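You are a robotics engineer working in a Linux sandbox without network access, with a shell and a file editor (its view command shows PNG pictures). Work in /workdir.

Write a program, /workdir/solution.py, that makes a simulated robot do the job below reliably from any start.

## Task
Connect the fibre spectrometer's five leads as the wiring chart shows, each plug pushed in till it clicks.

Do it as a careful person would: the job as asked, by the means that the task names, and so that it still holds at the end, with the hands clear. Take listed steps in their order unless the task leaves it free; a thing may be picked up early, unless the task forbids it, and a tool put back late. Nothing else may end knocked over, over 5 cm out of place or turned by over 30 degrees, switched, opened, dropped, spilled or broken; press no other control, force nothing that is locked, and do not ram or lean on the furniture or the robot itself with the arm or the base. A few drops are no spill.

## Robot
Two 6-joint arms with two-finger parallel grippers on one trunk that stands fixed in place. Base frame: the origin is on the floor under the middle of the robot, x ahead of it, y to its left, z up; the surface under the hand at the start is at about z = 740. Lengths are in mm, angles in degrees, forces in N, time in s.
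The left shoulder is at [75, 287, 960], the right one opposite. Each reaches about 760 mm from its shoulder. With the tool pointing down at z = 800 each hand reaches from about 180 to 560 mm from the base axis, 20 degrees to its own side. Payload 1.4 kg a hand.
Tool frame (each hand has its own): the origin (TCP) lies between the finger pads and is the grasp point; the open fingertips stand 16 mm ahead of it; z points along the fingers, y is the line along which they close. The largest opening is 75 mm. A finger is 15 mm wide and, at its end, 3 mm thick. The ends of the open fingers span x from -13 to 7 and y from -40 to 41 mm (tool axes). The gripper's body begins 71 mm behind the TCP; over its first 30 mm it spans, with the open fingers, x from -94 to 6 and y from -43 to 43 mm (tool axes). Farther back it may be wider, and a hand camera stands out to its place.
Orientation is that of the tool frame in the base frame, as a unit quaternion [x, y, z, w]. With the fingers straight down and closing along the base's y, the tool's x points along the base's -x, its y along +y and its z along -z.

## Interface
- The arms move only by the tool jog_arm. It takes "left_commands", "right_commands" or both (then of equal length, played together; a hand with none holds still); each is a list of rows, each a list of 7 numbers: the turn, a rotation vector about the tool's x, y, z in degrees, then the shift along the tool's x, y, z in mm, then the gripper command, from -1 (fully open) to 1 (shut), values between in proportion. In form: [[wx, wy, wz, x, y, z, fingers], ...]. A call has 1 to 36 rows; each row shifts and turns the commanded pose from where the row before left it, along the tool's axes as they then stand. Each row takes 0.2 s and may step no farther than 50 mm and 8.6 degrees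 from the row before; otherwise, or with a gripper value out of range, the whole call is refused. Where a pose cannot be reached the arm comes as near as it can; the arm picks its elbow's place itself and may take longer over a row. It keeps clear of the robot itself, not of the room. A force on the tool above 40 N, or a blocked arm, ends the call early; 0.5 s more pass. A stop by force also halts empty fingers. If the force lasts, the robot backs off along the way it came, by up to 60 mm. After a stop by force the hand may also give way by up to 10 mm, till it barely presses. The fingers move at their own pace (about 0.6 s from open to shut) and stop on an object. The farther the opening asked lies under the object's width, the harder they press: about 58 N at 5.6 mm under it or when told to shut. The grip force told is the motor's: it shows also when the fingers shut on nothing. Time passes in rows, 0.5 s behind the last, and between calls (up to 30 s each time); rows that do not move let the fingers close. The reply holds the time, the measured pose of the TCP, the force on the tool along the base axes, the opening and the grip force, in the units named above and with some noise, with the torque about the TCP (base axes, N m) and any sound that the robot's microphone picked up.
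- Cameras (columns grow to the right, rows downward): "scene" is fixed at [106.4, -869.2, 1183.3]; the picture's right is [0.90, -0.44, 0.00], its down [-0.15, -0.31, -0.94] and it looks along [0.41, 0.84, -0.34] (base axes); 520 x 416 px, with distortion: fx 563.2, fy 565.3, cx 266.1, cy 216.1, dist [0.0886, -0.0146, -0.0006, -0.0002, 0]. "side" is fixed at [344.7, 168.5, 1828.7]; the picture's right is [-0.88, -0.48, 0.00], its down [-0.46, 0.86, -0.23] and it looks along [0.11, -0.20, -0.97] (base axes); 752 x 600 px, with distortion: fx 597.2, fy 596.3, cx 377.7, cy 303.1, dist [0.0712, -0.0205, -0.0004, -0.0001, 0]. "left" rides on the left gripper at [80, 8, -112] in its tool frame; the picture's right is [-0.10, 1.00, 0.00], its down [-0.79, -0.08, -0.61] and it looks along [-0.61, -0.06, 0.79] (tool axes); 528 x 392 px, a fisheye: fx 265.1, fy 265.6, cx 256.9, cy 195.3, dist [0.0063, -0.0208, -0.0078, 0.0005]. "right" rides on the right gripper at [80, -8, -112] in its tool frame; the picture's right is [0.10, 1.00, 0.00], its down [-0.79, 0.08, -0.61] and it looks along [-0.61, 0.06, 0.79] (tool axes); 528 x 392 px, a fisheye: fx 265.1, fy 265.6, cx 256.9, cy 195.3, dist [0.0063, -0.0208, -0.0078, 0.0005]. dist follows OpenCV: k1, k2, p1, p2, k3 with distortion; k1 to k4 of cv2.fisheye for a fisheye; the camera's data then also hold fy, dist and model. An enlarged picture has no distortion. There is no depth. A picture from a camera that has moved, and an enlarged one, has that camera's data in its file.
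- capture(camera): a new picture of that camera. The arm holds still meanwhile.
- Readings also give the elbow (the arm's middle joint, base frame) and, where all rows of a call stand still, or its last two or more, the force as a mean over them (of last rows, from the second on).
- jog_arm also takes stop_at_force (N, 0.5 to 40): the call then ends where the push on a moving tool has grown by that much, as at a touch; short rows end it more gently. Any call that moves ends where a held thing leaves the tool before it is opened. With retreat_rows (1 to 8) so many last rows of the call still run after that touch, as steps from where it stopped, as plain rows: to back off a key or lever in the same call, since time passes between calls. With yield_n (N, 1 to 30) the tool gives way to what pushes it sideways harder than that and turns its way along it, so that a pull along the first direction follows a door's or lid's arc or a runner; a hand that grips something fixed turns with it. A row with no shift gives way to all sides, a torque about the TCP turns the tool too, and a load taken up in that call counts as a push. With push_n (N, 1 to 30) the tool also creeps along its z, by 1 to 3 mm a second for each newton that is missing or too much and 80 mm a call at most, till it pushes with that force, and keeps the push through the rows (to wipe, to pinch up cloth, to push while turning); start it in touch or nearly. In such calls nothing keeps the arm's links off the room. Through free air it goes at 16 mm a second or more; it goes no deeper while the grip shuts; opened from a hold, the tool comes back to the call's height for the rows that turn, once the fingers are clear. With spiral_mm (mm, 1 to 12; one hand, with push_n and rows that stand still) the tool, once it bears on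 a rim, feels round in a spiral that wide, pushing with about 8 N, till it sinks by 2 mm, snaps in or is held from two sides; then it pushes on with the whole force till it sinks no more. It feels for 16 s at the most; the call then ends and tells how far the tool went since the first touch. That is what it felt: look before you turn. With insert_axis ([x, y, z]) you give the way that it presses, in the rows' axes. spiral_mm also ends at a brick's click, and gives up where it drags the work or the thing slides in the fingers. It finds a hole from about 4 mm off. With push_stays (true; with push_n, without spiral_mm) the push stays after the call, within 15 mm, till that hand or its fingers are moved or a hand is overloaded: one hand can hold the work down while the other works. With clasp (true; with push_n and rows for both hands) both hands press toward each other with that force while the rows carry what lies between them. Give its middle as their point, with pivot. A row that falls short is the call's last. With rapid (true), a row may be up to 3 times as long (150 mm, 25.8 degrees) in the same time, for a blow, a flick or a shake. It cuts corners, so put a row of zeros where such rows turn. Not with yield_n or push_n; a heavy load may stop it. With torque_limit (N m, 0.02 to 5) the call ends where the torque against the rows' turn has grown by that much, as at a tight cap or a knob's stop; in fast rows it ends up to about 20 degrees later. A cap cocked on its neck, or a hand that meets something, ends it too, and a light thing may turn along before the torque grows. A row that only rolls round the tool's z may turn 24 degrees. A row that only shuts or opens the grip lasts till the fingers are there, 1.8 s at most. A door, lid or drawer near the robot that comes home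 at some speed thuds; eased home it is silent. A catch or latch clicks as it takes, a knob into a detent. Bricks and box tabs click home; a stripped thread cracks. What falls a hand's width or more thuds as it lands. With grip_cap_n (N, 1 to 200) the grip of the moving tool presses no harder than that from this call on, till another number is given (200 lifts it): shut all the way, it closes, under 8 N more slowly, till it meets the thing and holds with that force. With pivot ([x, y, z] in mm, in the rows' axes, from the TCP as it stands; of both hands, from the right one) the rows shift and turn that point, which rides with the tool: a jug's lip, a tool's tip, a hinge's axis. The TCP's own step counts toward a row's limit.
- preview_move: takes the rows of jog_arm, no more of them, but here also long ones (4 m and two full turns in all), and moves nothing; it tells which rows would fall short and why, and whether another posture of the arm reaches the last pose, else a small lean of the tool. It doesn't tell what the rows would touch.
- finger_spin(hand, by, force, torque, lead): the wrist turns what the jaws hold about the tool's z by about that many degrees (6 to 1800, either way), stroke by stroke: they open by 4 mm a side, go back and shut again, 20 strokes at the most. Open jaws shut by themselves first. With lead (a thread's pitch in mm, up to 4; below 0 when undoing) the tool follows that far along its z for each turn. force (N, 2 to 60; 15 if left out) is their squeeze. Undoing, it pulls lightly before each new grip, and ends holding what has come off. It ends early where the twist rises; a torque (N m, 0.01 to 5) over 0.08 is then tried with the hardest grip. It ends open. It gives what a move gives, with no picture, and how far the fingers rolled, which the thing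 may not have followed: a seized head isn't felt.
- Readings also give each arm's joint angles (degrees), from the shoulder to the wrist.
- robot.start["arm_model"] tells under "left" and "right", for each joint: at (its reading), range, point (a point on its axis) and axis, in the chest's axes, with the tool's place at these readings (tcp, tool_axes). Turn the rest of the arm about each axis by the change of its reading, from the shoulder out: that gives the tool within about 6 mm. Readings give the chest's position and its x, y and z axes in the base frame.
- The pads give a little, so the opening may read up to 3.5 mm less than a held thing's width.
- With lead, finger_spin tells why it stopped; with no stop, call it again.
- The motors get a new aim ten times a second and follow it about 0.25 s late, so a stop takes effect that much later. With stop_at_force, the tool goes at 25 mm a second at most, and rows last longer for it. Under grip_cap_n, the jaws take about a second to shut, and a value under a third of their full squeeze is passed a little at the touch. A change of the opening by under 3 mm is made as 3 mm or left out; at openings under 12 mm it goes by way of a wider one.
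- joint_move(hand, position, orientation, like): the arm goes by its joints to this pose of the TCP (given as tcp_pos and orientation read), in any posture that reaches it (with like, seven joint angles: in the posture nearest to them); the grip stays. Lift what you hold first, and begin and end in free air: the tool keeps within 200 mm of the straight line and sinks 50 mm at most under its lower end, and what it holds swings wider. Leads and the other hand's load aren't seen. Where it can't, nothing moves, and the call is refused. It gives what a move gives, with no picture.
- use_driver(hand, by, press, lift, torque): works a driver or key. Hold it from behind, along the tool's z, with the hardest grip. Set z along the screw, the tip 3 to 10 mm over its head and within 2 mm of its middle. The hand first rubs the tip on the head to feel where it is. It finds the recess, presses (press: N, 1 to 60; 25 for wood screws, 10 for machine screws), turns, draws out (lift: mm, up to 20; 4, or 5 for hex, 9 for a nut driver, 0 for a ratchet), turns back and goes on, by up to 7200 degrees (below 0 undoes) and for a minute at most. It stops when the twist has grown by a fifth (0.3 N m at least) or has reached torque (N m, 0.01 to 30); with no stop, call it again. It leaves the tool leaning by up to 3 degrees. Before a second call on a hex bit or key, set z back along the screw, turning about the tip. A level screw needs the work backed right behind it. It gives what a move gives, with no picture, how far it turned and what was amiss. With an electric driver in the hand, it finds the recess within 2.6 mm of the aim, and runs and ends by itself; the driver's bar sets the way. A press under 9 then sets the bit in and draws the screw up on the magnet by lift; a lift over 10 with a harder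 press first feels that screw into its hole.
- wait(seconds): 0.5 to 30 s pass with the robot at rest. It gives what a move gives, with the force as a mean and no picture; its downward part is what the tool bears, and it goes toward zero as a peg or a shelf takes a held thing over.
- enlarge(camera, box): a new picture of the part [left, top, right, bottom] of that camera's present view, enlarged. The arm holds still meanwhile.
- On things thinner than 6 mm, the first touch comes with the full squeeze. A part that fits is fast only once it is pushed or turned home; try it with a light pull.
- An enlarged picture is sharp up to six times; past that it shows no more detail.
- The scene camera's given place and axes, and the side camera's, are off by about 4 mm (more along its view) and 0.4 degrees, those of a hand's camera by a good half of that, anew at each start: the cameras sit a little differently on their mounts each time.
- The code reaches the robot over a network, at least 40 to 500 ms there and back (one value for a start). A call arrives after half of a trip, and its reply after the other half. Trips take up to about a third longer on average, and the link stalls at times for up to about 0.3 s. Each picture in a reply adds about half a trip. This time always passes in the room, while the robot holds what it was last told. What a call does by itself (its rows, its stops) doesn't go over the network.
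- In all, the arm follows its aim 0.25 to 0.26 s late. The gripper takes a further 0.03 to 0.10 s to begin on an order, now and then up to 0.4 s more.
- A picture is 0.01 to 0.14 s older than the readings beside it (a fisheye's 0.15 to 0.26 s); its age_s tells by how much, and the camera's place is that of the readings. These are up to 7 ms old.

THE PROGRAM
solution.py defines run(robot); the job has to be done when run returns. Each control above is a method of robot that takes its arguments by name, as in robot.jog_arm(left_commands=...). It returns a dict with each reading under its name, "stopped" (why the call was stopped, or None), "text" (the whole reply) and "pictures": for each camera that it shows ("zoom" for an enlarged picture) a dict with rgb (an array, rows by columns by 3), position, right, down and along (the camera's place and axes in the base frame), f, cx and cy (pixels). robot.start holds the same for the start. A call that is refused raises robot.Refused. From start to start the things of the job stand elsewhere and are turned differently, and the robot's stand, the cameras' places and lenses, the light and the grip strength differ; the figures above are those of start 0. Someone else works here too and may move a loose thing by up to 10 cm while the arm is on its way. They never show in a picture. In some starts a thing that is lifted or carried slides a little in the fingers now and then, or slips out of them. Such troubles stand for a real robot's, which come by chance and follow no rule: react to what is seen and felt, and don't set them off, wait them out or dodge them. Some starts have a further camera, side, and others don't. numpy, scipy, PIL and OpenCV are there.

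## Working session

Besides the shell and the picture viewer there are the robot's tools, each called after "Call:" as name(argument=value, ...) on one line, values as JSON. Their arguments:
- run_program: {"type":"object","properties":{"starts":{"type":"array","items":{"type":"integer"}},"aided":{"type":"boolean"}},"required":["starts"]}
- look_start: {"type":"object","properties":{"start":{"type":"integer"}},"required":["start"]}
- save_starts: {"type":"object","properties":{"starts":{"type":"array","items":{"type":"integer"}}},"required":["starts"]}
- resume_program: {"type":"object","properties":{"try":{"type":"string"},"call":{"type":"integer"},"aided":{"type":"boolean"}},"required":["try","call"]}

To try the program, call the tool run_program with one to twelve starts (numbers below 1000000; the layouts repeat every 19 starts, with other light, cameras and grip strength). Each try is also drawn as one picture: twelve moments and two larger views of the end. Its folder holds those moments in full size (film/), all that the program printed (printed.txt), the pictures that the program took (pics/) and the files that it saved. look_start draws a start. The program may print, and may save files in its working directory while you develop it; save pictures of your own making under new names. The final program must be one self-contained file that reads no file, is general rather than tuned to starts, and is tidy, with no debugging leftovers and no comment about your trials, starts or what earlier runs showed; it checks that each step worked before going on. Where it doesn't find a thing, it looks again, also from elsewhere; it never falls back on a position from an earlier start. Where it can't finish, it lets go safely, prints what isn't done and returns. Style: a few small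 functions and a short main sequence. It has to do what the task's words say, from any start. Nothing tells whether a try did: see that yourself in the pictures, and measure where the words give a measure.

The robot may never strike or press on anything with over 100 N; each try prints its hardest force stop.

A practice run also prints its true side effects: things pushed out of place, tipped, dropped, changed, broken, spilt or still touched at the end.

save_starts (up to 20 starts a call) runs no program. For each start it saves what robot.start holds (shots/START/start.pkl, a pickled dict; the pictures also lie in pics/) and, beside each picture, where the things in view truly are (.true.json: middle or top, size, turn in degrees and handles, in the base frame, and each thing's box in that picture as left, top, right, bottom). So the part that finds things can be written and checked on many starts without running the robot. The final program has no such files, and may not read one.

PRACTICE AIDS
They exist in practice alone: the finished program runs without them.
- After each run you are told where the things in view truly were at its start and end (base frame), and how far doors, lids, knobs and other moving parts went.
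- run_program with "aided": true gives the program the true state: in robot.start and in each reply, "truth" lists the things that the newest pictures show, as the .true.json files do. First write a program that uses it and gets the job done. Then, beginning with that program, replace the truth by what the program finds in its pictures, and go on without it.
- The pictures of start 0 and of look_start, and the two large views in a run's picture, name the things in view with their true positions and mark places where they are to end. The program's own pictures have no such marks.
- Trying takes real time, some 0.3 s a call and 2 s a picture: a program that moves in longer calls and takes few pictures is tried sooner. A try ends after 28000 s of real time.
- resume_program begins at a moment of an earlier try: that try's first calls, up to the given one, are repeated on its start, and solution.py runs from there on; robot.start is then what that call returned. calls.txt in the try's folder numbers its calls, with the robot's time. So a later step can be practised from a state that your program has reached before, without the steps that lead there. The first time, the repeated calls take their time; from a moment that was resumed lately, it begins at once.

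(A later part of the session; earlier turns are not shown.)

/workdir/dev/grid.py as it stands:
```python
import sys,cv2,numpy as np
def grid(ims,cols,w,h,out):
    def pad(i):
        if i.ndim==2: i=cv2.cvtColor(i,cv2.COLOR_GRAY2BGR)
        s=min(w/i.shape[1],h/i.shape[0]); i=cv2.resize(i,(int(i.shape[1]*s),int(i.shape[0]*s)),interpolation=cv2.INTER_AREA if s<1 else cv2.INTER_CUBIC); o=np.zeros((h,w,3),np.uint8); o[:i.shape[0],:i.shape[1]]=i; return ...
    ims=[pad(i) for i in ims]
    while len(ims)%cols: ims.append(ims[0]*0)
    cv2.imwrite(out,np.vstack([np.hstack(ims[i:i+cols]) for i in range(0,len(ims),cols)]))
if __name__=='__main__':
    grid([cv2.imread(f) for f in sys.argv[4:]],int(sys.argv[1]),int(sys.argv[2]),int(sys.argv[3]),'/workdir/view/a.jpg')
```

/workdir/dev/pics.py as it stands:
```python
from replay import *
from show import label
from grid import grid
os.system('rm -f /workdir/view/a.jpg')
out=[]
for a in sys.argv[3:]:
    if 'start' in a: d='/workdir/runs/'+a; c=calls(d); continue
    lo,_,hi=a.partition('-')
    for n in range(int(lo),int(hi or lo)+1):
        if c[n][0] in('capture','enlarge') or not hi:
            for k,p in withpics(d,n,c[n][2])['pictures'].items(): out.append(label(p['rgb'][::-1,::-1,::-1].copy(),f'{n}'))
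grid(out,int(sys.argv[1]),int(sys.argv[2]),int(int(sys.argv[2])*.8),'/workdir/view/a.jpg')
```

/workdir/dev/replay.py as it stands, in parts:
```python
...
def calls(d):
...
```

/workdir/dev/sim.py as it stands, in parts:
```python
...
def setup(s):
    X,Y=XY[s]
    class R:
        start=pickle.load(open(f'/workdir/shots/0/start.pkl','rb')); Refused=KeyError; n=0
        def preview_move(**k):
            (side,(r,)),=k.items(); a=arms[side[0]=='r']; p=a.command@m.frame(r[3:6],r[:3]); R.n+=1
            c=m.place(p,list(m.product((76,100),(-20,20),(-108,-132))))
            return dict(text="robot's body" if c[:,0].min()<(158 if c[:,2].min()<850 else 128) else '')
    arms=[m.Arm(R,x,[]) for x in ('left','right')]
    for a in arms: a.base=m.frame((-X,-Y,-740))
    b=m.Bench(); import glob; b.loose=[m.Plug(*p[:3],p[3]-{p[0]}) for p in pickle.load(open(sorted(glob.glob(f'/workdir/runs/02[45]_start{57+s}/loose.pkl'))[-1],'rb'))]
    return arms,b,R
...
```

```bash
cd /workdir/dev && python3 - <<'E'
from replay import *
for run,rng in (('026_start79',range(517,528)),('023_start44',range(342,352))):
    c=calls('/workdir/runs/'+run)
    print('=====',run)
    for i in rng:
        n,k,r=c[i]
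        if n in('jog_arm','wait'):
            print(i,n,{a:np.round(b,2).tolist() if a!='seconds' else b for a,b in k.items()})
            print('   ',r['text'][:1500].replace('\n',' | '))
        else: print(i,n,r.get('_n'))
E
grep -n -A14 "^516\|^ 516" ../runs/026_start79/log.txt | head -40; cat ../runs/026_start79/printed.txt
```

```text
===== 026_start79
517 jog_arm {'left_commands': [[1.32, -4.47, 3.19, 0.14, 1.83, 9.64, 0.36], [1.32, -4.47, 3.19, 0.99, 2.02, 9.55, 0.36], [1.32, -4.47, 3.19, 1.85, 2.16, 9.39, 0.36], [1.32, -4.47, 3.19, 2.7, 2.24, 9.17, 0.36], [1.32, -4.47, 3.19, 3.53, 2.28, 8.87, 0.36], [1.32, -4.47, 3.19, 4.33, 2.26, 8.51, 0.36], [1.32, -4.47, 3.19, 5.1, 2.19, 8.09, 0.36], [1.32, -4.47, 3.19, 5.84, 2.06, 7.62, 0.36], [1.32, -4.47, 3.19, 6.52, 1.89, 7.09, 0.36], [1.32, -4.47, 3.19, 7.15, 1.66, 6.51, 0.36], [0.0, 0.0, -0.0, 19.58, -0.09, 18.76, 0.36], [0.0, 0.0, -0.0, 19.58, -0.09, 18.76, 0.36], [0.0, 0.0, 0.0, 0.0, 0.0, 0.0, 0.36], [0.0, 0.0, 0.0, 0.0, 0.0, 0.0, 0.36]]}
    clock: 589.6 | left_tcp_pos: [364.4, 290.2, 786.6] | left_orientation: [0.265, 0.881, -0.113, 0.375] | left_ft_force: [0.3, 0.2, 1.5] | left_mean force: [0.44, 0.23, 0.5] | left_wrist_torque: [0.01, 0.0, -0.01] | left_finger_gap: 23.8 | left_gripper_force: 0.0 | left_joint angles: [-9.8, 12.1, 0.0, 154.9, -24.0, 60.4, -33.2] | left_elbow: [133.9, 313.0, 1217.8] | right_tcp_pos: [301.1, -478.0, 971.0] | right_orientation: [-0.002, 0.976, -0.004, 0.216] | right_ft_force: [0.1, 0.3, -1.2] | right_mean force: [0.12, -0.14, -0.5] | right_wrist_torque: [-0.04, -0.02, -0.01] | right_finger_gap: 26.9 | right_gripper_force: 0.0 | right_joint angles: [-39.9, -4.7, 0.0, 111.5, 53.4, 74.7, -37.3] | right_elbow: [59.0, -299.0, 1223.0] | left joints allow a turn about the tool's z of: [80.0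, -160.0] | chest position: [-0.0, -0.0, 959.9] | chest axes: [[1.0, 0.0, 0.0], [0.0, 1.0, 0.0], [0.0, 0.0, 1.0]]
518 wait {'seconds': 0.5}
    clock: 590.7 | left_tcp_pos: [364.3, 290.2, 786.5] | left_orientation: [0.265, 0.881, -0.113, 0.375] | left_ft_force: [1.0, 0.8, 0.6] | left_mean force: [0.0, 0.24, 0.49] | left_wrist_torque: [-0.03, 0.02, -0.02] | left_finger_gap: 23.8 | left_gripper_force: 0.0 | left_joint angles: [-9.8, 12.1, 0.0, 154.9, -24.0, 60.4, -33.2] | left_elbow: [133.9, 313.0, 1217.8] | right_tcp_pos: [301.1, -478.0, 971.0] | right_orientation: [-0.002, 0.976, -0.004, 0.216] | right_ft_force: [0.1, 0.0, 0.5] | right_mean force: [-0.05, 0.01, -0.12] | right_wrist_torque: [0.0, -0.01, 0.0] | right_finger_gap: 26.9 | right_gripper_force: 0.1 | right_joint angles: [-39.9, -4.7, 0.0, 111.5, 53.4, 74.7, -37.3] | right_elbow: [59.0, -299.0, 1223.0] | chest position: [-0.0, -0.0, 959.9] | chest axes: [[1.0, 0.0, 0.0], [0.0, 1.0, 0.0], [0.0, 0.0, 1.0]]
519 capture 565
520 enlarge 566
521 jog_arm {'left_commands': [[0.46, -0.17, 0.13, 1.59, 0.23, 20.94, 0.36], [0.0, 0.0, 0.0, 0.0, 0.0, 0.0, 0.36], [0.0, 0.0, 0.0, 0.0, 0.0, 0.0, 0.36]]}
    clock: 592.6 | left_tcp_pos: [375.2, 283.1, 770.1] | left_orientation: [0.269, 0.879, -0.118, 0.376] | left_ft_force: [-1.0, 0.9, 0.9] | left_mean force: [-1.18, 0.45, 0.71] | left_wrist_torque: [-0.02, 0.02, 0.01] | left_finger_gap: 23.8 | left_gripper_force: 0.0 | left_joint angles: [-8.2, 18.9, 0.0, 153.3, -29.8, 60.6, -32.0] | left_elbow: [163.9, 315.0, 1209.9] | right_tcp_pos: [301.2, -478.0, 971.0] | right_orientation: [-0.002, 0.976, -0.004, 0.216] | right_ft_force: [-0.2, -1.8, -0.8] | right_mean force: [0.51, -0.26, 0.05] | right_wrist_torque: [0.02, 0.0, -0.03] | right_finger_gap: 26.9 | right_gripper_force: 0.0 | right_joint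 angles: [-39.9, -4.7, 0.0, 111.5, 53.4, 74.7, -37.3] | right_elbow: [59.0, -299.0, 1223.0] | left joints allow a turn about the tool's z of: [80.0, -160.0] | chest position: [-0.0, -0.0, 959.9] | chest axes: [[1.0, 0.0, 0.0], [0.0, 1.0, 0.0], [0.0, 0.0, 1.0]]
522 jog_arm {'left_commands': [[-0.28, 0.14, -0.13, -1.47, 0.38, 13.28, 0.36], [0.0, 0.0, 0.0, 0.0, 0.0, 0.0, 0.36], [0.0, 0.0, 0.0, 0.0, 0.0, 0.0, 0.36]]}
    clock: 593.8 | left_tcp_pos: [384.1, 277.5, 763.1] | left_orientation: [0.269, 0.879, -0.119, 0.376] | left_ft_force: [-0.1, -0.4, 0.8] | left_mean force: [-1.0, 0.44, 0.79] | left_wrist_torque: [0.01, 0.04, -0.03] | left_finger_gap: 23.8 | left_gripper_force: 0.1 | left_joint angles: [-6.6, 22.2, 0.0, 151.6, -32.0, 61.5, -30.6] | left_elbow: [179.0, 313.9, 1204.9] | right_tcp_pos: [301.2, -478.0, 971.0] | right_orientation: [-0.002, 0.976, -0.004, 0.216] | right_ft_force: [0.5, 0.6, -0.6] | right_mean force: [-0.11, -0.17, -0.12] | right_wrist_torque: [-0.02, -0.01, -0.01] | right_finger_gap: 26.9 | right_gripper_force: 0.1 | right_joint angles: [-39.9, -4.8, 0.0, 111.5, 53.4, 74.7, -37.3] | right_elbow: [59.0, -299.0, 1223.0] | left joints allow a turn about the tool's z of: [90.0, -160.0] | chest position: [-0.0, -0.0, 959.9] | chest axes: [[1.0, 0.0, 0.0], [0.0, 1.0, 0.0], [0.0, 0.0, 1.0]]
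523 jog_arm {'left_commands': [[-0.42, 0.18, -0.09, 0.56, 0.11, 7.89, 0.36], [0.0, 0.0, 0.0, 0.0, 0.0, 0.0, 0.36], [0.0, 0.0, 0.0, 0.0, 0.0, 0.0, 0.36]]}
    clock: 595.0 | left_tcp_pos: [388.2, 274.5, 756.7] | left_orientation: [0.268, 0.881, -0.115, 0.373] | left_ft_force: [-1.1, -0.3, 0.6] | left_mean force: [-1.0, 0.5, 1.31] | left_wrist_torque: [-0.03, 0.0, -0.05] | left_finger_gap: 23.8 | left_gripper_force: 0.0 | left_joint angles: [-5.5, 24.3, 0.0, 150.8, -33.8, 62.7, -29.6] | left_elbow: [188.0, 312.0, 1200.9] | right_tcp_pos: [301.2, -478.0, 971.0] | right_orientation: [-0.002, 0.976, -0.004, 0.216] | right_ft_force: [0.8, 0.0, 0.2] | right_mean force: [0.04, -0.15, 0.27] | right_wrist_torque: [-0.03, -0.01, 0.02] | right_finger_gap: 26.9 | right_gripper_force: 0.1 | right_joint angles: [-39.9, -4.8, 0.0, 111.5, 53.4, 74.7, -37.4] | right_elbow: [59.0, -299.0, 1223.0] | left joints allow a turn about the tool's z of: [90.0, -150.0] | chest position: [-0.0, -0.0, 959.9] | chest axes: [[1.0, 0.0, 0.0], [0.0, 1.0, 0.0], [0.0, 0.0, 1.0]]
524 jog_arm {'left_commands': [[0.0, 0.0, -0.0, 0.0, -0.0, -0.0, 1.0], [0.0, 0.0, 0.0, 0.0, 0.0, 0.0, 1.0], [0.0, 0.0, 0.0, 0.0, 0.0, 0.0, 1.0]]}
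    clock: 596.0 | left_tcp_pos: [392.2, 274.4, 759.9] | left_orientation: [0.262, 0.879, -0.114, 0.382] | left_ft_force: [-0.5, -0.1, 1.2] | left_mean force: [-3.12, 1.76, 6.17] | left_wrist_torque: [0.02, -0.03, 0.0] | left_finger_gap: 12.2 | left_gripper_force: 56.7 | left_joint angles: [-5.5, 24.1, 0.0, 150.8, -34.8, 62.8, -28.7] | left_elbow: [187.2, 311.9, 1200.9] | right_tcp_pos: [301.1, -478.0, 971.0] | right_orientation: [-0.002, 0.976, -0.004, 0.216] | right_ft_force: [-0.6, -0.3, -0.4] | right_mean force: [-0.06, -0.03, -0.43] | right_wrist_torque: [-0.01, 0.0, -0.01] | right_finger_gap: 26.9 | right_gripper_force: 0.0 | right_joint angles: [-39.9, -4.7, 0.0, 111.5, 53.4, 74.7, -37.3] | right_elbow: [59.0, -299.0, 1223.0] | left joints allow a turn about the tool's z of: [90.0, -150.0] | chest position: [-0.0, -0.0, 959.9] | chest axes: [[1.0, 0.0, 0.0], [0.0, 1.0, 0.0], [0.0, 0.0, 1.0]] | stops so far: 1, the hardest at 94 N | stopped in row 1 (left hand): the force on the tool passed its limit at 94 N (the readings are from after the stop); the commanded pose is now the measured one
525 jog_arm {'left_commands': [[0.0, 0.0, -0.0, -0.0, 0.0, 0.0, 0.38], [0.0, 0.0, 0.0, 0.0, 0.0, 0.0, 0.38], [0.0, 0.0, 0.0, 0.0, 0.0, 0.0, 0.38]]}
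    clock: 597.4 | left_tcp_pos: [390.6, 274.2, 758.8] | left_orientation: [0.262, 0.88, -0.115, 0.379] | left_ft_force: [-1.1, -0.2, 0.5] | left_mean force: [-0.31, -0.16, 0.54] | left_wrist_torque: [-0.03, -0.01, 0.03] | left_finger_gap: 23.1 | left_gripper_force: 0.1 | left_joint angles: [-5.5, 24.1, 0.0, 150.8, -34.3, 62.9, -28.7] | left_elbow: [187.2, 311.9, 1200.9] | right_tcp_pos: [301.1, -478.0, 971.0] | right_orientation: [-0.002, 0.976, -0.004, 0.216] | right_ft_force: [0.6, -1.4, -0.3] | right_mean force: [-0.02, -0.27, -0.01] | right_wrist_torque: [0.0, 0.02, 0.0] | right_finger_gap: 26.9 | right_gripper_force: 0.0 | right_joint angles: [-39.8, -4.7, 0.0, 111.5, 53.4, 74.7, -37.3] | right_elbow: [59.0, -299.0, 1223.0] | left joints allow a turn about the tool's z of: [90.0, -150.0] | chest position: [-0.0, -0.0, 959.9] | chest axes: [[1.0, 0.0, 0.0], [0.0, 1.0, 0.0], [0.0, 0.0, 1.0]] | stops so far: 1, the hardest at 94 N
526 jog_arm {'left_commands': [[0.08, 0.15, -0.05, 0.73, -0.69, -19.93, 0.38], [0.08, 0.15, -0.05, 0.79, -0.72, -19.93, 0.38], [-0.0, -0.0, 0.0, -19.1, -0.07, -17.99, 0.38], [-0.0, -0.0, 0.0, -19.1, -0.07, -17.99, 0.38], [-0.0, -0.0, 0.0, -19.1, -0.07, -17.99, 0.38], [0.0, 0.0, 0.0, 0.0, 0.0, 0.0, 0.38], [0.0, 0.0, 0.0, 0.0, 0.0, 0.0, 0.38]]}
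    clock: 599.4 | left_tcp_pos: [365.0, 288.7, 864.3] | left_orientation: [0.263, 0.881, -0.113, 0.376] | left_ft_force: [0.6, 0.8, -0.5] | left_mean force: [0.08, 0.14, -0.52] | left_wrist_torque: [0.01, 0.01, -0.02] | left_finger_gap: 23.1 | left_gripper_force: 0.0 | left_joint angles: [-9.3, -7.2, 0.0, 148.0, 1.7, 60.7, -32.4] | left_elbow: [46.9, 297.8, 1221.9] | right_tcp_pos: [301.1, -478.0, 971.0] | right_orientation: [-0.002, 0.976, -0.004, 0.216] | right_ft_force: [-0.6, -1.6, 0.1] | right_mean force: [0.02, 0.25, -0.05] | right_wrist_torque: [-0.01, -0.03, -0.01] | right_finger_gap: 26.9 | right_gripper_force: 0.1 | right_joint angles: [-39.9, -4.7, 0.0, 111.5, 53.4, 74.7, -37.3] | right_elbow: [59.0, -299.0, 1223.0] | left joints allow a turn about the tool's z of: [80.0, -160.0] | chest position: [-0.0, -0.0, 959.9] | chest axes: [[1.0, 0.0, 0.0], [0.0, 1.0, 0.0], [0.0, 0.0, 1.0]] | stops so far: 1, the hardest at 94 N
527 jog_arm {'left_commands': [[-2.67, 3.39, -3.93, -14.14, 5.24, 17.2, 0.38], [-2.67, 3.39, -3.93, -15.44, 3.44, 16.53, 0.38], [-2.67, 3.39, -3.93, -16.57, 1.59, 15.7, 0.38], [-2.67, 3.39, -3.93, -17.51, -0.29, 14.72, 0.38], [-2.67, 3.39, -3.93, -18.27, -2.18, 13.6, 0.38], [-2.67, 3.39, -3.93, -18.82, -4.06, 12.36, 0.38], [-2.67, 3.39, -3.93, -19.17, -5.9, 11.0, 0.38], [0.0, 0.0, 0.0, 0.0, 0.0, 0.0, 0.38], [0.0, 0.0, 0.0, 0.0, 0.0, 0.0, 0.38]]}
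    clock: 601.8 | left_tcp_pos: [516.3, 233.4, 851.2] | left_orientation: [0.004, 0.982, -0.001, 0.188] | left_ft_force: [-3.2, 0.8, 0.3] | left_mean force: [-2.16, 0.44, 0.02] | left_wrist_torque: [-0.04, 0.0, -0.01] | left_finger_gap: 23.1 | left_gripper_force: 0.0 | left_joint angles: [8.6, 36.0, 0.0, 86.9, 35.6, 93.0, 7.6] | left_elbow: [233.2, 273.9, 1174.1] | right_tcp_pos: [301.1, -478.0, 971.0] | right_orientation: [-0.002, 0.976, -0.004, 0.216] | right_ft_force: [-0.2, -1.7, -0.2] | right_mean force: [0.47, -0.02, 0.21] | right_wrist_torque: [0.02, -0.02, -0.03] | right_finger_gap: 26.9 | right_gripper_force: 0.1 | right_joint angles: [-39.8, -4.8, 0.0, 111.5, 53.4, 74.7, -37.3] | right_elbow: [59.0, -299.0, 1223.0] | left joints allow a turn about the tool's z of: [130.0, -110.0] | chest position: [-0.0, -0.0, 959.9] | chest axes: [[1.0, 0.0, 0.0], [0.0, 1.0, 0.0], [0.0, 0.0, 1.0]] | stops so far: 1, the hardest at 94 N
===== 023_start44
342 wait {'seconds': 0.5}
    clock: 359.8 | left_tcp_pos: [342.2, 284.1, 796.6] | left_orientation: [-0.204, 0.883, 0.113, 0.409] | left_ft_force: [0.0, -0.8, 0.8] | left_mean force: [-0.5, -0.03, 0.83] | left_wrist_torque: [-0.01, 0.01, -0.02] | left_finger_gap: 23.6 | left_gripper_force: 0.1 | left_joint angles: [18.3, 6.8, 0.0, 161.7, -27.9, 124.0, 31.8] | left_elbow: [109.2, 283.8, 1222.0] | right_tcp_pos: [299.9, -479.7, 969.9] | right_orientation: [0.0, 0.976, -0.002, 0.217] | right_ft_force: [0.3, 0.2, -0.6] | right_mean force: [-0.31, 0.32, -0.14] | right_wrist_torque: [0.01, 0.01, 0.01] | right_finger_gap: 75.0 | right_gripper_force: 0.0 | right_joint angles: [-40.6, -4.6, 0.0, 111.7, 53.3, 74.1, -37.7] | right_elbow: [59.0, -299.1, 1223.0] | chest position: [-0.0, 0.0, 959.9] | chest axes: [[1.0, 0.0, 0.0], [0.0, 1.0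, 0.0], [0.0, 0.0, 1.0]]
343 capture 382
344 enlarge 383
345 jog_arm {'left_commands': [[0.29, 0.15, -0.34, 0.23, -1.35, 18.23, 0.36], [0.0, 0.0, 0.0, 0.0, 0.0, 0.0, 0.36], [0.0, 0.0, 0.0, 0.0, 0.0, 0.0, 0.36]]}
    clock: 361.8 | left_tcp_pos: [353.9, 289.1, 785.0] | left_orientation: [-0.206, 0.882, 0.109, 0.41] | left_ft_force: [-1.4, 1.6, 0.2] | left_mean force: [-0.65, 0.01, 0.78] | left_wrist_torque: [-0.01, 0.0, 0.01] | left_finger_gap: 23.6 | left_gripper_force: 0.1 | left_joint angles: [15.9, 12.8, 0.0, 160.6, -34.3, 122.2, 29.9] | left_elbow: [136.0, 277.9, 1216.9] | right_tcp_pos: [299.9, -479.7, 969.9] | right_orientation: [0.0, 0.976, -0.002, 0.217] | right_ft_force: [0.3, -0.6, 0.1] | right_mean force: [-0.27, -0.14, 0.33] | right_wrist_torque: [0.0, -0.02, -0.03] | right_finger_gap: 75.0 | right_gripper_force: 0.1 | right_joint angles: [-40.6, -4.6, 0.0, 111.7, 53.3, 74.1, -37.7] | right_elbow: [59.0, -299.1, 1223.0] | left joints allow a turn about the tool's z of: [160.0, -90.0] | chest position: [-0.0, 0.0, 959.9] | chest axes: [[1.0, 0.0, 0.0], [0.0, 1.0, 0.0], [0.0, 0.0, 1.0]]
346 jog_arm {'left_commands': [[-0.11, 0.14, 0.19, 0.13, 0.18, 14.04, 0.36], [0.0, 0.0, 0.0, 0.0, 0.0, 0.0, 0.36], [0.0, 0.0, 0.0, 0.0, 0.0, 0.0, 0.36]]}
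    clock: 363.1 | left_tcp_pos: [363.4, 295.0, 775.9] | left_orientation: [-0.207, 0.882, 0.109, 0.41] | left_ft_force: [-0.2, 0.0, 0.3] | left_mean force: [-0.92, -0.13, 1.28] | left_wrist_torque: [0.0, 0.01, 0.03] | left_finger_gap: 23.6 | left_gripper_force: 0.1 | left_joint angles: [13.8, 17.2, 0.0, 159.2, -38.3, 120.8, 28.1] | left_elbow: [155.1, 276.9, 1212.1] | right_tcp_pos: [299.9, -479.7, 969.9] | right_orientation: [0.0, 0.976, -0.002, 0.217] | right_ft_force: [0.4, 0.2, 0.4] | right_mean force: [-0.39, 0.0, -0.01] | right_wrist_torque: [0.0, -0.01, 0.01] | right_finger_gap: 75.0 | right_gripper_force: 0.0 | right_joint angles: [-40.6, -4.6, 0.0, 111.7, 53.3, 74.1, -37.7] | right_elbow: [59.0, -299.1, 1223.0] | left joints allow a turn about the tool's z of: [150.0, -90.0] | chest position: [-0.0, 0.0, 959.9] | chest axes: [[1.0, 0.0, 0.0], [0.0, 1.0, 0.0], [0.0, 0.0, 1.0]]
347 jog_arm {'left_commands': [[-0.1, 0.11, 0.35, 0.63, -0.45, 6.62, 0.36], [0.0, 0.0, 0.0, 0.0, 0.0, 0.0, 0.36], [0.0, 0.0, 0.0, 0.0, 0.0, 0.0, 0.36]]}
    clock: 364.3 | left_tcp_pos: [368.2, 296.4, 770.6] | left_orientation: [-0.202, 0.884, 0.112, 0.406] | left_ft_force: [-1.0, -0.3, 1.4] | left_mean force: [-1.57, -0.82, 2.85] | left_wrist_torque: [-0.05, -0.02, -0.05] | left_finger_gap: 23.6 | left_gripper_force: 0.0 | left_joint angles: [13.2, 19.5, 0.0, 158.0, -39.2, 120.4, 27.1] | left_elbow: [165.1, 275.1, 1209.1] | right_tcp_pos: [299.9, -479.7, 969.9] | right_orientation: [0.0, 0.976, -0.002, 0.217] | right_ft_force: [0.7, 0.2, 0.8] | right_mean force: [0.17, 0.09, -0.36] | right_wrist_torque: [0.01, 0.01, 0.0] | right_finger_gap: 75.0 | right_gripper_force: 0.0 | right_joint angles: [-40.6, -4.6, 0.0, 111.7, 53.3, 74.1, -37.7] | right_elbow: [59.0, -299.1, 1223.0] | left joints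 allow a turn about the tool's z of: [150.0, -90.0] | chest position: [-0.1, 0.0, 959.9] | chest axes: [[1.0, 0.0, 0.0001], [0.0, 1.0, 0.0], [-0.0001, 0.0, 1.0]]
348 jog_arm {'left_commands': [[-0.0, -0.0, -0.0, -0.0, -0.0, 0.0, 1.0], [0.0, 0.0, 0.0, 0.0, 0.0, 0.0, 1.0], [0.0, 0.0, 0.0, 0.0, 0.0, 0.0, 1.0]]}
    clock: 365.2 | left_tcp_pos: [369.9, 296.0, 770.9] | left_orientation: [-0.203, 0.882, 0.11, 0.411] | left_ft_force: [2.1, 0.4, -0.4] | left_mean force: [-2.1, -1.8, 3.27] | left_wrist_torque: [0.0, 0.07, 0.0] | left_finger_gap: 12.1 | left_gripper_force: 59.3 | left_joint angles: [13.1, 19.7, 0.0, 158.1, -40.1, 120.3, 27.1] | left_elbow: [166.0, 275.0, 1208.8] | right_tcp_pos: [299.9, -479.7, 969.9] | right_orientation: [0.0, 0.976, -0.002, 0.217] | right_ft_force: [0.3, -0.1, -0.1] | right_mean force: [-0.23, 0.09, 0.54] | right_wrist_torque: [0.03, -0.01, -0.01] | right_finger_gap: 75.0 | right_gripper_force: 0.0 | right_joint angles: [-40.6, -4.6, 0.0, 111.7, 53.3, 74.1, -37.7] | right_elbow: [59.0, -299.1, 1223.0] | left joints allow a turn about the tool's z of: [150.0, -90.0] | chest position: [-0.0, 0.0, 959.9] | chest axes: [[1.0, 0.0, 0.0], [0.0, 1.0, 0.0], [0.0, 0.0, 1.0]] | stops so far: 1, the hardest at 40 N | stopped in row 1 (left hand): the force on the tool passed its limit at 40 N (the readings are from after the stop); the commanded pose is now the measured one
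349 jog_arm {'left_commands': [[-0.0, -0.0, -0.0, 0.0, 0.0, 0.0, 0.38], [0.0, 0.0, 0.0, 0.0, 0.0, 0.0, 0.38], [0.0, 0.0, 0.0, 0.0, 0.0, 0.0, 0.38]]}
    clock: 366.7 | left_tcp_pos: [368.1, 296.0, 771.0] | left_orientation: [-0.202, 0.884, 0.111, 0.407] | left_ft_force: [-0.1, 0.2, 0.2] | left_mean force: [0.17, 0.02, -0.25] | left_wrist_torque: [-0.01, -0.02, 0.01] | left_finger_gap: 23.2 | left_gripper_force: 0.0 | left_joint angles: [13.2, 19.3, 0.0, 158.0, -39.1, 120.3, 27.2] | left_elbow: [165.1, 275.0, 1209.1] | right_tcp_pos: [299.9, -479.7, 969.9] | right_orientation: [0.0, 0.976, -0.002, 0.217] | right_ft_force: [1.0, 0.5, -0.7] | right_mean force: [0.05, 0.07, -0.25] | right_wrist_torque: [-0.03, 0.01, 0.0] | right_finger_gap: 75.0 | right_gripper_force: 0.0 | right_joint angles: [-40.6, -4.6, 0.0, 111.7, 53.3, 74.1, -37.7] | right_elbow: [59.0, -299.1, 1223.0] | left joints allow a turn about the tool's z of: [150.0, -90.0] | chest position: [-0.0, 0.0, 959.9] | chest axes: [[1.0, 0.0, 0.0], [0.0, 1.0, 0.0], [0.0, 0.0, 1.0]] | stops so far: 1, the hardest at 40 N
350 jog_arm {'left_commands': [[0.13, 0.31, -0.01, -0.79, -0.19, -20.65, 0.38], [0.13, 0.31, -0.01, -0.68, -0.24, -20.66, 0.38], [0.04, 0.02, -0.02, -20.41, 0.36, -17.03, 0.38], [0.04, 0.02, -0.02, -20.4, 0.34, -17.04, 0.38], [0.04, 0.02, -0.02, -20.4, 0.32, -17.04, 0.38], [0.0, 0.0, 0.0, 0.0, 0.0, 0.0, 0.38], [0.0, 0.0, 0.0, 0.0, 0.0, 0.0, 0.38]]}
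    clock: 368.8 | left_tcp_pos: [344.0, 280.9, 878.1] | left_orientation: [-0.203, 0.887, 0.106, 0.402] | left_ft_force: [-1.5, -0.2, 0.5] | left_mean force: [-0.65, 0.21, -0.33] | left_wrist_torque: [0.03, 0.0, -0.02] | left_finger_gap: 23.2 | left_gripper_force: 0.1 | left_joint angles: [18.3, -15.2, 0.0, 151.9, 4.5, 122.9, 32.2] | left_elbow: [13.2, 314.9, 1215.2] | right_tcp_pos: [299.8, -479.8, 969.9] | right_orientation: [0.0, 0.976, -0.002, 0.217] | right_ft_force: [0.1, 0.2, -0.2] | right_mean force: [0.35, 0.04, -0.33] | right_wrist_torque: [-0.01, 0.0, -0.02] | right_finger_gap: 75.0 | right_gripper_force: 0.1 | right_joint angles: [-40.6, -4.6, 0.0, 111.7, 53.3, 74.1, -37.8] | right_elbow: [59.0, -299.1, 1223.0] | left joints allow a turn about the tool's z of: [160.0, -90.0] | chest position: [-0.0, 0.0, 959.9] | chest axes: [[1.0, 0.0, 0.0], [0.0, 1.0, 0.0], [0.0, 0.0, 1.0]] | stops so far: 1, the hardest at 40 N
351 jog_arm {'left_commands': [[2.22, 3.17, 3.46, -8.68, -7.6, 13.7, 0.38], [2.22, 3.17, 3.46, -9.85, -6.52, 13.46, 0.38], [2.22, 3.17, 3.46, -10.95, -5.37, 13.11, 0.38], [2.22, 3.17, 3.46, -11.95, -4.18, 12.67, 0.38], [2.22, 3.17, 3.46, -12.85, -2.95, 12.12, 0.38], [2.22, 3.17, 3.46, -13.64, -1.69, 11.47, 0.38], [2.22, 3.17, 3.46, -14.32, -0.42, 10.74, 0.38], [0.0, 0.0, 0.0, 0.0, 0.0, 0.0, 0.38], [0.0, 0.0, 0.0, 0.0, 0.0, 0.0, 0.38]]}
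    clock: 371.2 | left_tcp_pos: [467.4, 282.7, 861.1] | left_orientation: [0.023, 0.974, 0.028, 0.222] | left_ft_force: [-1.9, -0.1, 0.0] | left_mean force: [-1.08, -0.15, -0.09] | left_wrist_torque: [-0.02, 0.02, 0.01] | left_finger_gap: 23.2 | left_gripper_force: 0.0 | left_joint angles: [4.1, 21.4, 0.0, 108.0, 25.0, 94.3, 0.4] | left_elbow: [175.9, 292.1, 1206.1] | right_tcp_pos: [299.8, -479.7, 969.9] | right_orientation: [0.0, 0.976, -0.002, 0.217] | right_ft_force: [0.1, 0.2, -0.1] | right_mean force: [0.2, -0.58, -0.14] | right_wrist_torque: [-0.01, 0.0, 0.01] | right_finger_gap: 75.0 | right_gripper_force: 0.0 | right_joint angles: [-40.6, -4.6, 0.0, 111.7, 53.3, 74.1, -37.8] | right_elbow: [59.0, -299.1, 1223.0] | left joints allow a turn about the tool's z of: [120.0, -120.0] | chest position: [-0.0, 0.0, 959.9] | chest axes: [[1.0, 0.0, 0.0], [0.0, 1.0, 0.0], [0.0, 0.0, 1.0]] | stops so far: 1, the hardest at 40 N
Trying again: the left arm could not finish a move.
Trying again: the green plug has slipped.
Trying again: the orange plug has slipped.
10 of 10 plugs are in.
```

```bash
cd /workdir/dev && cat > kick.py <<'E'
from replay import *
import glob,re
rows=[]
for d in sorted(sum((glob.glob(f'/workdir/runs/{a}*') for a in sys.argv[1:]),[])):
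    try: c=calls(d)
    except Exception as e: continue
    last={}
    for i,(n,k,r) in enumerate(c):
        if n!='jog_arm' or isinstance(r,str): continue
        s='left' if 'left_commands' in k else 'right'
        g=k[s+'_commands'][0][6]
        if s in last and last[s][0]<0.99 and g>0.99:
            p=last[s][1]
            dp=np.subtract(r[s+'_tcp_pos'],p[s+'_tcp_pos'])
            rows.append((np.linalg.norm(dp),d[-11:],i,s,dp.round(1),np.array(r[s+'_mean force']).round(1),np.array(p[s+'_mean force']).round(1),r[s+'_finger_gap'],p[s+'_tcp_pos'][2],r['stopped']))
        last[s]=(g,r)
rows.sort(key=lambda r:-r[0])
print(len(rows),np.percentile([r[0] for r in rows],[50,75,90,95,99]))
for r in rows[:22]: print(round(r[0],1),*r[1:])
E
python3 kick.py 022 023 026; cat x_go.py; python3 pics.py 2 600 026_start79 565-566
```

```text
400 [0.78740079 1.15758369 1.56139095 1.82797615 2.80262903]
5.1 026_start79 524 left [ 4.  -0.1  3.2] [-3.1  1.8  6.2] [-1.   0.5  1.3] 12.2 756.7 stopped in row 1 (left hand): the force on the tool passed its limit at 94 N (the readings are from after the stop); the commanded pose is now the measured one
3.3 023_start52 626 right [-1.4 -2.8 -1.1] [-1.4 -1.4  0.7] [-1.3 -0.8  0.8] 12.3 753.7 None
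3.3 023_start39 128 left [3.  0.9 0.9] [-5.3 -1.2  7.8] [-13.6  -2.9  16.4] 12.0 757.5 None
2.9 026_start77 725 right [2.1 1.4 1.4] [-1.8 -0.6  2.2] [-5.1 -0.8  4.3] 12.6 759.4 None
2.8 026_start76 807 left [ 2.6 -1.   0.3] [-1.9 -1.6  6.1] [-3.6 -0.4  7.7] 12.2 755.4 None
2.6 026_start77 651 right [ 2.1 -0.8  1.3] [-0.8  0.2  0.5] [-0.8  0.2  0.9] 16.0 759.6 None
2.6 026_start77 959 right [-0.2  2.3 -1.1] [-3.3  0.4  9.8] [-6.4 -1.7 12.5] 16.0 768.9 None
2.5 023_start43 221 left [-0.1  2.5 -0.1] [-4.7 -0.2 11.5] [-5.6 -1.1 12.4] 12.2 763.9 None
2.4 026_start91 165 right [1.5 1.6 1. ] [-2.9 -0.6  4.8] [-9.6 -2.8 12.6] 12.0 774.3 None
2.4 023_start41 817 right [1.8 1.5 0.3] [-1.6 -1.2  0.6] [-1.4 -0.8  0.8] 15.8 756.6 None
2.2 026_start81 179 left [ 2.  -0.8  0.3] [-1.8 -0.1  5.8] [-5.6 -0.5 11. ] 12.2 762.2 None
2.1 023_start39 635 left [ 1.6 -0.9  1.1] [-0.2  0.3  1. ] [-1.1  0.6  0.7] 12.3 762.2 None
2.0 026_start79 697 right [ 2.   0.1 -0.1] [-1.5 -1.2  0.8] [-3.8 -1.2  2.1] 15.6 754.1 None
2.0 026_start86 537 left [2.  0.1 0. ] [-2.3 -0.1  3.6] [-9.8  2.1  7.3] 15.8 764.1 None
2.0 023_start40 135 right [1.  1.7 0. ] [-1.9 -1.1  2.1] [-3.4 -2.2  3.5] 12.2 752.6 None
1.9 022_start33 42 right [ 0.2 -1.9 -0.1] [-3.2 -1.4  2.4] [-1.1 -1.1  1. ] 16.1 782.2 None
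1.9 026_start91 472 right [ 0.2 -1.8  0.6] [-0.5  0.5  0.8] [-1.4  0.4  1. ] 16.3 774.8 None
1.9 023_start52 207 right [1.3 1.  0.9] [-0.9 -0.3  0.9] [-0.9 -0.2  1.2] 16.0 749.6 None
1.8 023_start43 319 left [1.8 0.3 0.3] [-3.2 -0.5  4.6] [-8.5 -1.5 10. ] 11.9 765.0 None
1.8 026_start85 211 right [0.3 1.8 0.2] [-1.1  0.5  3.6] [-3.4 -1.5  3.2] 12.0 755.7 None
1.8 026_start79 857 left [ 0.1  1.8 -0.3] [-1.9  0.8  1.6] [-1.8  0.7  0.9] 12.2 790.7 None
1.8 023_start38 364 left [ 1.5 -1.  -0.3] [-1.2 -0.2  3.8] [-3.5  0.8  6.4] 12.0 752.5 None
def run(robot):
    arms,bench=carried(robot)
    for _ in range(7):
        if bench.open_sockets(): advance(arms,bench)
    print(bench.open_sockets())
```

View /workdir/view/a.jpg

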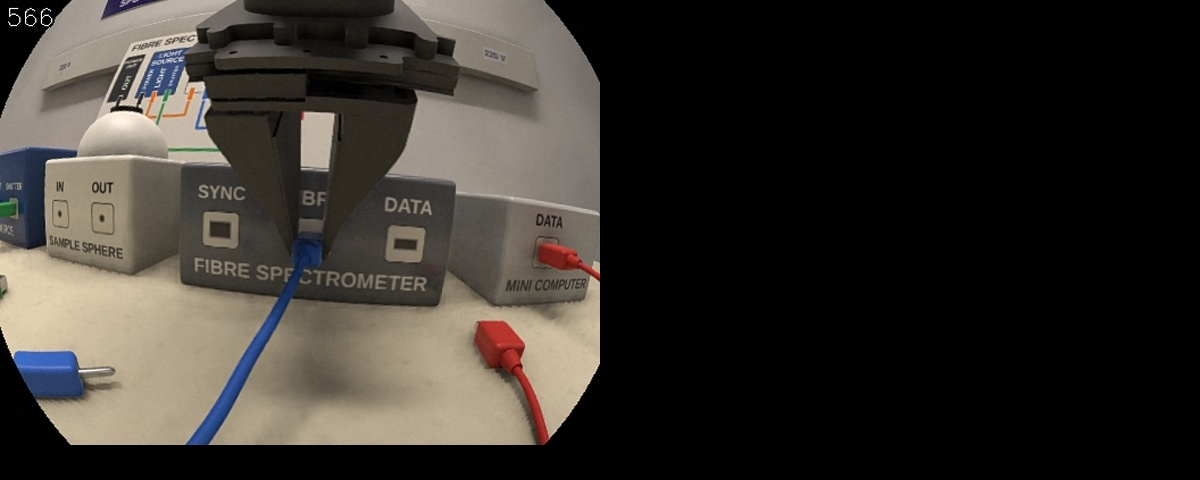

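```bash
cd /workdir/dev && python3 pics.py 2 600 026_start79 519-520 && cp ../view/a.jpg ../view/b.jpg && python3 pics.py 2 600 023_start44 343-344 && python3 -c "
import cv2,numpy as np
a,b=cv2.imread('../view/a.jpg'),cv2.imread('../view/b.jpg');cv2.imwrite('../view/a.jpg',np.vstack([b,a]))"; grep -n -B6 -A8 "94 N" ../runs/026_start79/log.txt | cut -c1-220
```

```text
173-[507 574s] plan 0 0.93 0.78
174-[513 583s] seen orange [-162.     37.77] [-149.26   29.9     6.61    0.02    1.95  -33.47] 0.83 
175-[514 583s] seen orange [-208.    -58.23] [-194.22  -64.6     6.58   -0.23    0.17  -21.88] 1.0 
176-[516 583s] plan 0 0.9 0.76
177-[516 583s] STEP left orange [-160.93   37.62    7.06] -33.48 Grip(lean=46, back=0, skew=0) Socket(colour='orange', name='light source LIGHT', y=0)
178-[520 591s] close [ 1.99  0.43 -1.17  0.66  0.65  0.07] 0.99 
179:[524 596s] !! None stopped in row 1 (left hand): the force on the tool passed its limit at 94 N (the readings are from after the stop); the commanded pose is now the measured one
180-[526 599s] FAILED the left arm could not finish a move
181-[531 604s] check light source LIGHT [-4.  0.  0.  0.  0.  0.] 0
182-[536 608s] seen orange [-154.     39.02] [-141.33   30.74    6.57    0.9     2.36  -30.65] 0.96 
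183-[537 608s] seen orange [-206.    -58.98] [-193.95  -64.29    6.3    -0.35    0.29  -21.95] 1.0 
184-[537 608s] plan 0 1.04 0.0
185-[543 618s] seen blue [-130.   -396.82] [-119.71 -403.94    6.19    0.4     0.51  -35.33] 1.0 
186-[544 618s] seen red [ -58.   -448.82] [ -44.63 -450.37    5.81   -2.92   -0.9    -8.14] 0.99 
187-[544 618s] plan 0 1.04 0.0
```

View /workdir/view/a.jpg

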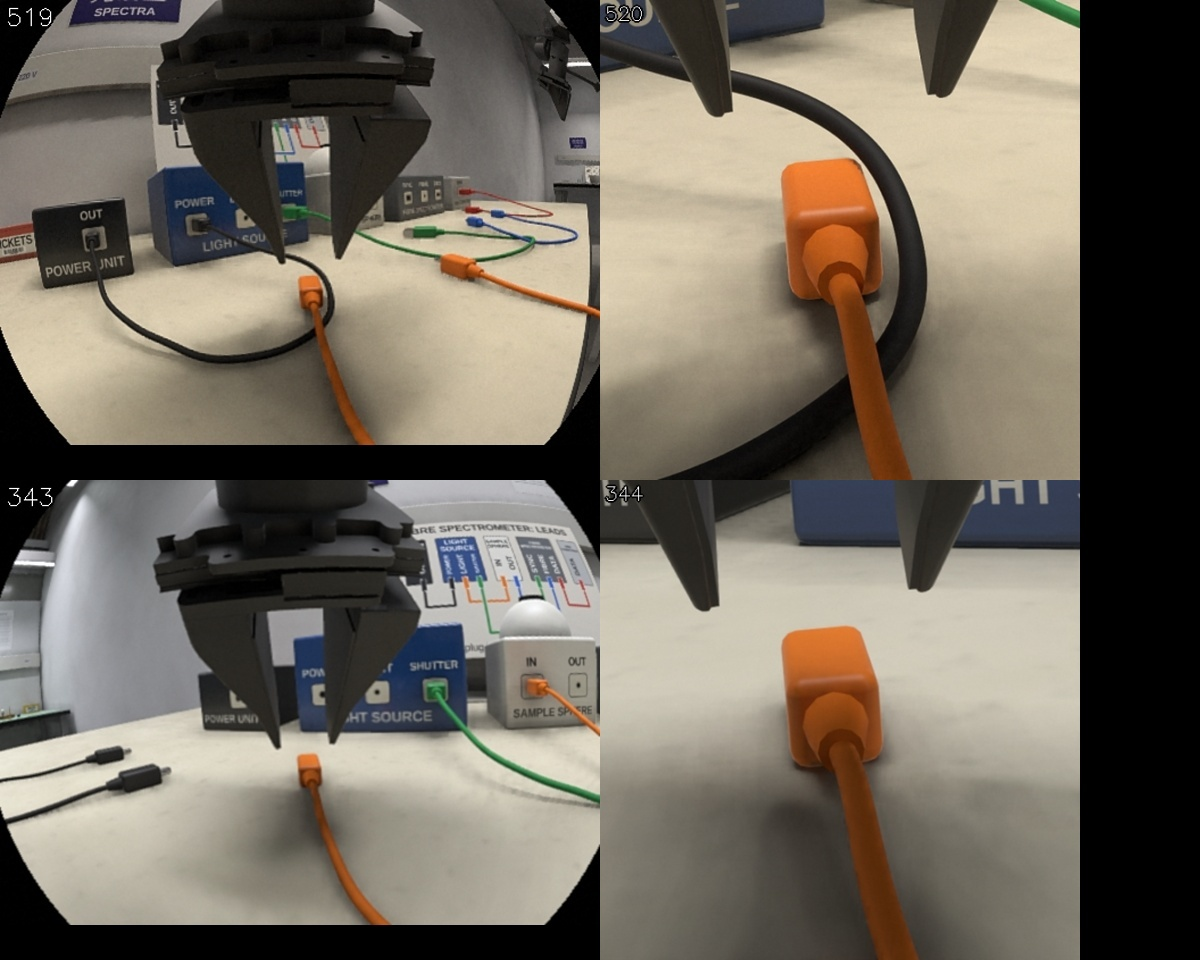

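```bash
cd /workdir && cat > solution.py <<'E'
def run(robot):
    def show(tag, r):
        print(tag, r['clock'], r['left_tcp_pos'], r['left_ft_force'], r.get('left_mean force'), r['left_finger_gap'], r['left_gripper_force'], r['stopped'], r['text'].split('chest axes')[1][60:])
    show('start', robot.wait(seconds=0.5))
    for cap in (6, 15, 30, 200):
        show(cap, robot.jog_arm(left_commands=[[0,0,0,0,0,0,1.0]]*3, grip_cap_n=cap))
    robot.capture(camera='left')
    show('open', robot.jog_arm(left_commands=[[0,0,0,0,0,0,0.36]]*3))
    raise SystemExit
E
```

```text
(no output)
```

Call:
resume_program(try="026_start79", call=523)

```text
start 79: the program ran to its end; ended at 607 s after 7 calls; force stops 1, the hardest at 158 N; side effects: none; picture: runs/027_start79/film.png
truly, at the start (base frame, mm): power lead middle [280.0, 371.0, 742.0]; black plug middle [375.0, 455.0, 746.0], turned -72.0 degrees; black plug middle [406.0, 364.0, 746.0], turned -73.0 degrees; fibre lead middle [257.0, 262.0, 741.0]; orange plug middle [387.0, 262.0, 746.0], turned -108.0 degrees; orange plug middle [350.0, 175.0, 746.0], turned -112.0 degrees; shutter lead middle [325.0, -3.0, 743.0]; green plug middle [412.0, 92.0, 746.0], turned -65.0 degrees; green plug middle [453.0, 5.0, 746.0], turned -65.0 degrees; fibre lead middle [324.0, -84.0, 743.0]; blue plug middle [453.0, -72.0, 747.0], turned -105.0 degrees; blue plug middle [425.0, -164.0, 746.0], turned -106.0 degrees; data lead middle [412.0, -231.0, 743.0]; red plug middle [537.0, -214.0, 746.0], turned -105.0 degrees; red plug middle [513.0, -307.0, 746.0], turned -105.0 degrees
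truly, at the end (base frame, mm): power lead middle [429.0, 325.0, 759.0]; black plug middle [541.0, 395.0, 780.0], turned -90.0 degrees; black plug middle [541.0, 290.0, 780.0], turned -90.0 degrees; fibre lead middle [277.0, 274.0, 742.0]; orange plug middle [412.0, 260.0, 747.0], turned -123.0 degrees; orange plug middle [350.0, 175.0, 746.0], turned -112.0 degrees; shutter lead middle [387.0, 108.0, 751.0]; green plug middle [542.0, 180.0, 780.0], turned -89.0 degrees; green plug middle [449.0, 60.0, 746.0], turned -63.0 degrees; fibre lead middle [328.0, -39.0, 743.0]; blue plug middle [425.0, -48.0, 747.0], turned -127.0 degrees; blue plug middle [425.0, -162.0, 746.0], turned -125.0 degrees; data lead middle [403.0, -252.0, 751.0]; red plug middle [495.0, -213.0, 746.0], turned -98.0 degrees; red plug middle [540.0, -285.0, 780.0], turned -90.0 degrees
start 596.1 [388.2, 274.5, 756.8] [-0.7, 0.6, 0.4] [-0.99, 0.46, 1.02] 23.8 0.1 None 
6 602.1 [388.6, 275.0, 756.8] [-0.6, 0.0, -0.7] [-0.47, -0.01, -0.3] 15.0 7.5 None 
15 603.3 [388.4, 274.7, 756.8] [-0.2, -0.2, -0.4] [-0.08, 0.23, -0.36] 13.9 11.4 None 
30 604.6 [393.3, 271.1, 761.3] [-2.6, 1.4, 2.5] [-4.65, 2.56, 9.17] 12.2 23.3 stopped in row 3 (left hand): the force on the tool passed its limit at 158 N (the readings are from after the stop); the commanded pose is now the measured one 
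stops so far: 1, the hardest at 158 N
stopped in row 3 (left hand): the force on the tool passed its limit at 158 N (the readings are from after the stop); the commanded pose is now the measured one
200 605.8 [393.5, 271.5, 761.3] [-2.0, -0.4, 2.9] [-0.86, 0.07, 2.82] 11.9 57.2 None 
stops so far: 1, the hardest at 158 N
open 607.4 [388.9, 271.7, 757.6] [-0.9, -0.1, 0.1] [-0.83, 0.06, 0.93] 23.8 0.0 None so far: 1, the hardest at 158 N
```

```bash
cd /workdir && cat > solution.py <<'E'
def run(robot):
    def show(tag, r):
        print(tag, r['clock'], r['left_tcp_pos'], r.get('left_mean force'), r['left_finger_gap'], r['left_gripper_force'], r['stopped'])
        robot.enlarge(camera='left', box=[225,185,315,275])
    show('start', robot.wait(seconds=0.5))
    for cap in (3, 6, 10, 15, 18, 22, 26):
        show(cap, robot.jog_arm(left_commands=[[0,0,0,0,0,0,1.0]]*3, grip_cap_n=cap))
E
```

```text
(no output)
```

Call:
resume_program(try="026_start79", call=523)

```text
start 79: the program ran to its end; ended at 611 s after 16 calls; force stops 0; side effects: fs orange lead a is still touched; fs black lead is still touched; picture: runs/028_start79/film.png
truly, at the start (base frame, mm): power lead middle [280.0, 371.0, 742.0]; black plug middle [375.0, 455.0, 746.0], turned -72.0 degrees; black plug middle [406.0, 364.0, 746.0], turned -73.0 degrees; fibre lead middle [257.0, 262.0, 741.0]; orange plug middle [387.0, 262.0, 746.0], turned -108.0 degrees; orange plug middle [350.0, 175.0, 746.0], turned -112.0 degrees; shutter lead middle [325.0, -3.0, 743.0]; green plug middle [412.0, 92.0, 746.0], turned -65.0 degrees; green plug middle [453.0, 5.0, 746.0], turned -65.0 degrees; fibre lead middle [324.0, -84.0, 743.0]; blue plug middle [453.0, -72.0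, 747.0], turned -105.0 degrees; blue plug middle [425.0, -164.0, 746.0], turned -106.0 degrees; data lead middle [412.0, -231.0, 743.0]; red plug middle [537.0, -214.0, 746.0], turned -105.0 degrees; red plug middle [513.0, -307.0, 746.0], turned -105.0 degrees
truly, at the end (base frame, mm): power lead middle [427.0, 327.0, 760.0]; black plug middle [541.0, 395.0, 780.0], turned -90.0 degrees; black plug middle [541.0, 290.0, 780.0], turned -89.0 degrees; fibre lead middle [266.0, 273.0, 741.0]; orange plug middle [399.0, 271.0, 747.0], turned -122.0 degrees; orange plug middle [350.0, 175.0, 746.0], turned -112.0 degrees; shutter lead middle [387.0, 108.0, 751.0]; green plug middle [542.0, 180.0, 780.0], turned -89.0 degrees; green plug middle [449.0, 60.0, 746.0], turned -63.0 degrees; fibre lead middle [328.0, -39.0, 743.0]; blue plug middle [425.0, -48.0, 747.0], turned -127.0 degrees; blue plug middle [425.0, -162.0, 746.0], turned -125.0 degrees; data lead middle [403.0, -252.0, 751.0]; red plug middle [495.0, -213.0, 746.0], turned -98.0 degrees; red plug middle [540.0, -285.0, 780.0], turned -90.0 degrees
start 596.1 [388.2, 274.5, 756.8] [-0.99, 0.46, 1.02] 23.8 0.1 None
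3 602.3 [388.5, 274.5, 756.8] [-0.27, 0.13, -0.16] 15.0 7.4 None
6 603.6 [388.5, 274.5, 756.8] [-0.17, -0.2, -0.03] 15.0 6.8 None
10 605.0 [388.5, 274.6, 756.8] [-0.4, 0.02, -0.36] 15.0 7.2 None
15 606.3 [388.4, 274.4, 756.9] [-0.13, 0.0, -0.2] 13.9 10.6 None
18 607.7 [388.4, 274.3, 757.1] [0.22, -0.06, -0.22] 13.9 20.9 None
22 609.0 [388.5, 274.3, 757.1] [-0.19, 0.29, 0.74] 13.9 21.3 None
26 610.4 [388.7, 275.0, 757.1] [-0.72, 0.32, 0.65] 13.6 26.5 None
```

```bash
cd /workdir && cat > dev/m.py <<'E'
import cv2,sys,glob,numpy as np
fs=sorted(glob.glob(f'/workdir/runs/{sys.argv[1]}/pics/*.png'))[int(sys.argv[4]) if len(sys.argv)>4 else 0:]; cols,s=int(sys.argv[2]),int(sys.argv[3])
ims=[]
for f in fs:
    a=cv2.imread(f); k=s/max(a.shape[:2]); a=cv2.resize(a,None,fx=k,fy=k,interpolation=cv2.INTER_AREA); b=np.zeros((s,s,3),np.uint8); b[:a.shape[0],:a.shape[1]]=a[:s,:s]
    cv2.putText(b,f.split('/')[-1][:-4],(4,16),0,0.5,(0,255,255),1); ims.append(b)
while len(ims)%cols: ims.append(ims[0]*0)
cv2.imwrite('/workdir/view/a.jpg',np.vstack([np.hstack(ims[i:i+cols]) for i in range(0,len(ims),cols)]))
E
ls runs/028_start79/pics | head -30; python3 dev/m.py 028_start79 4 320
```

```text
573_zoom.json
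573_zoom.png
575_zoom.json
575_zoom.png
577_zoom.json
577_zoom.png
579_zoom.json
579_zoom.png
581_zoom.json
581_zoom.png
583_zoom.json
583_zoom.png
585_zoom.json
585_zoom.png
587_zoom.json
587_zoom.png
```

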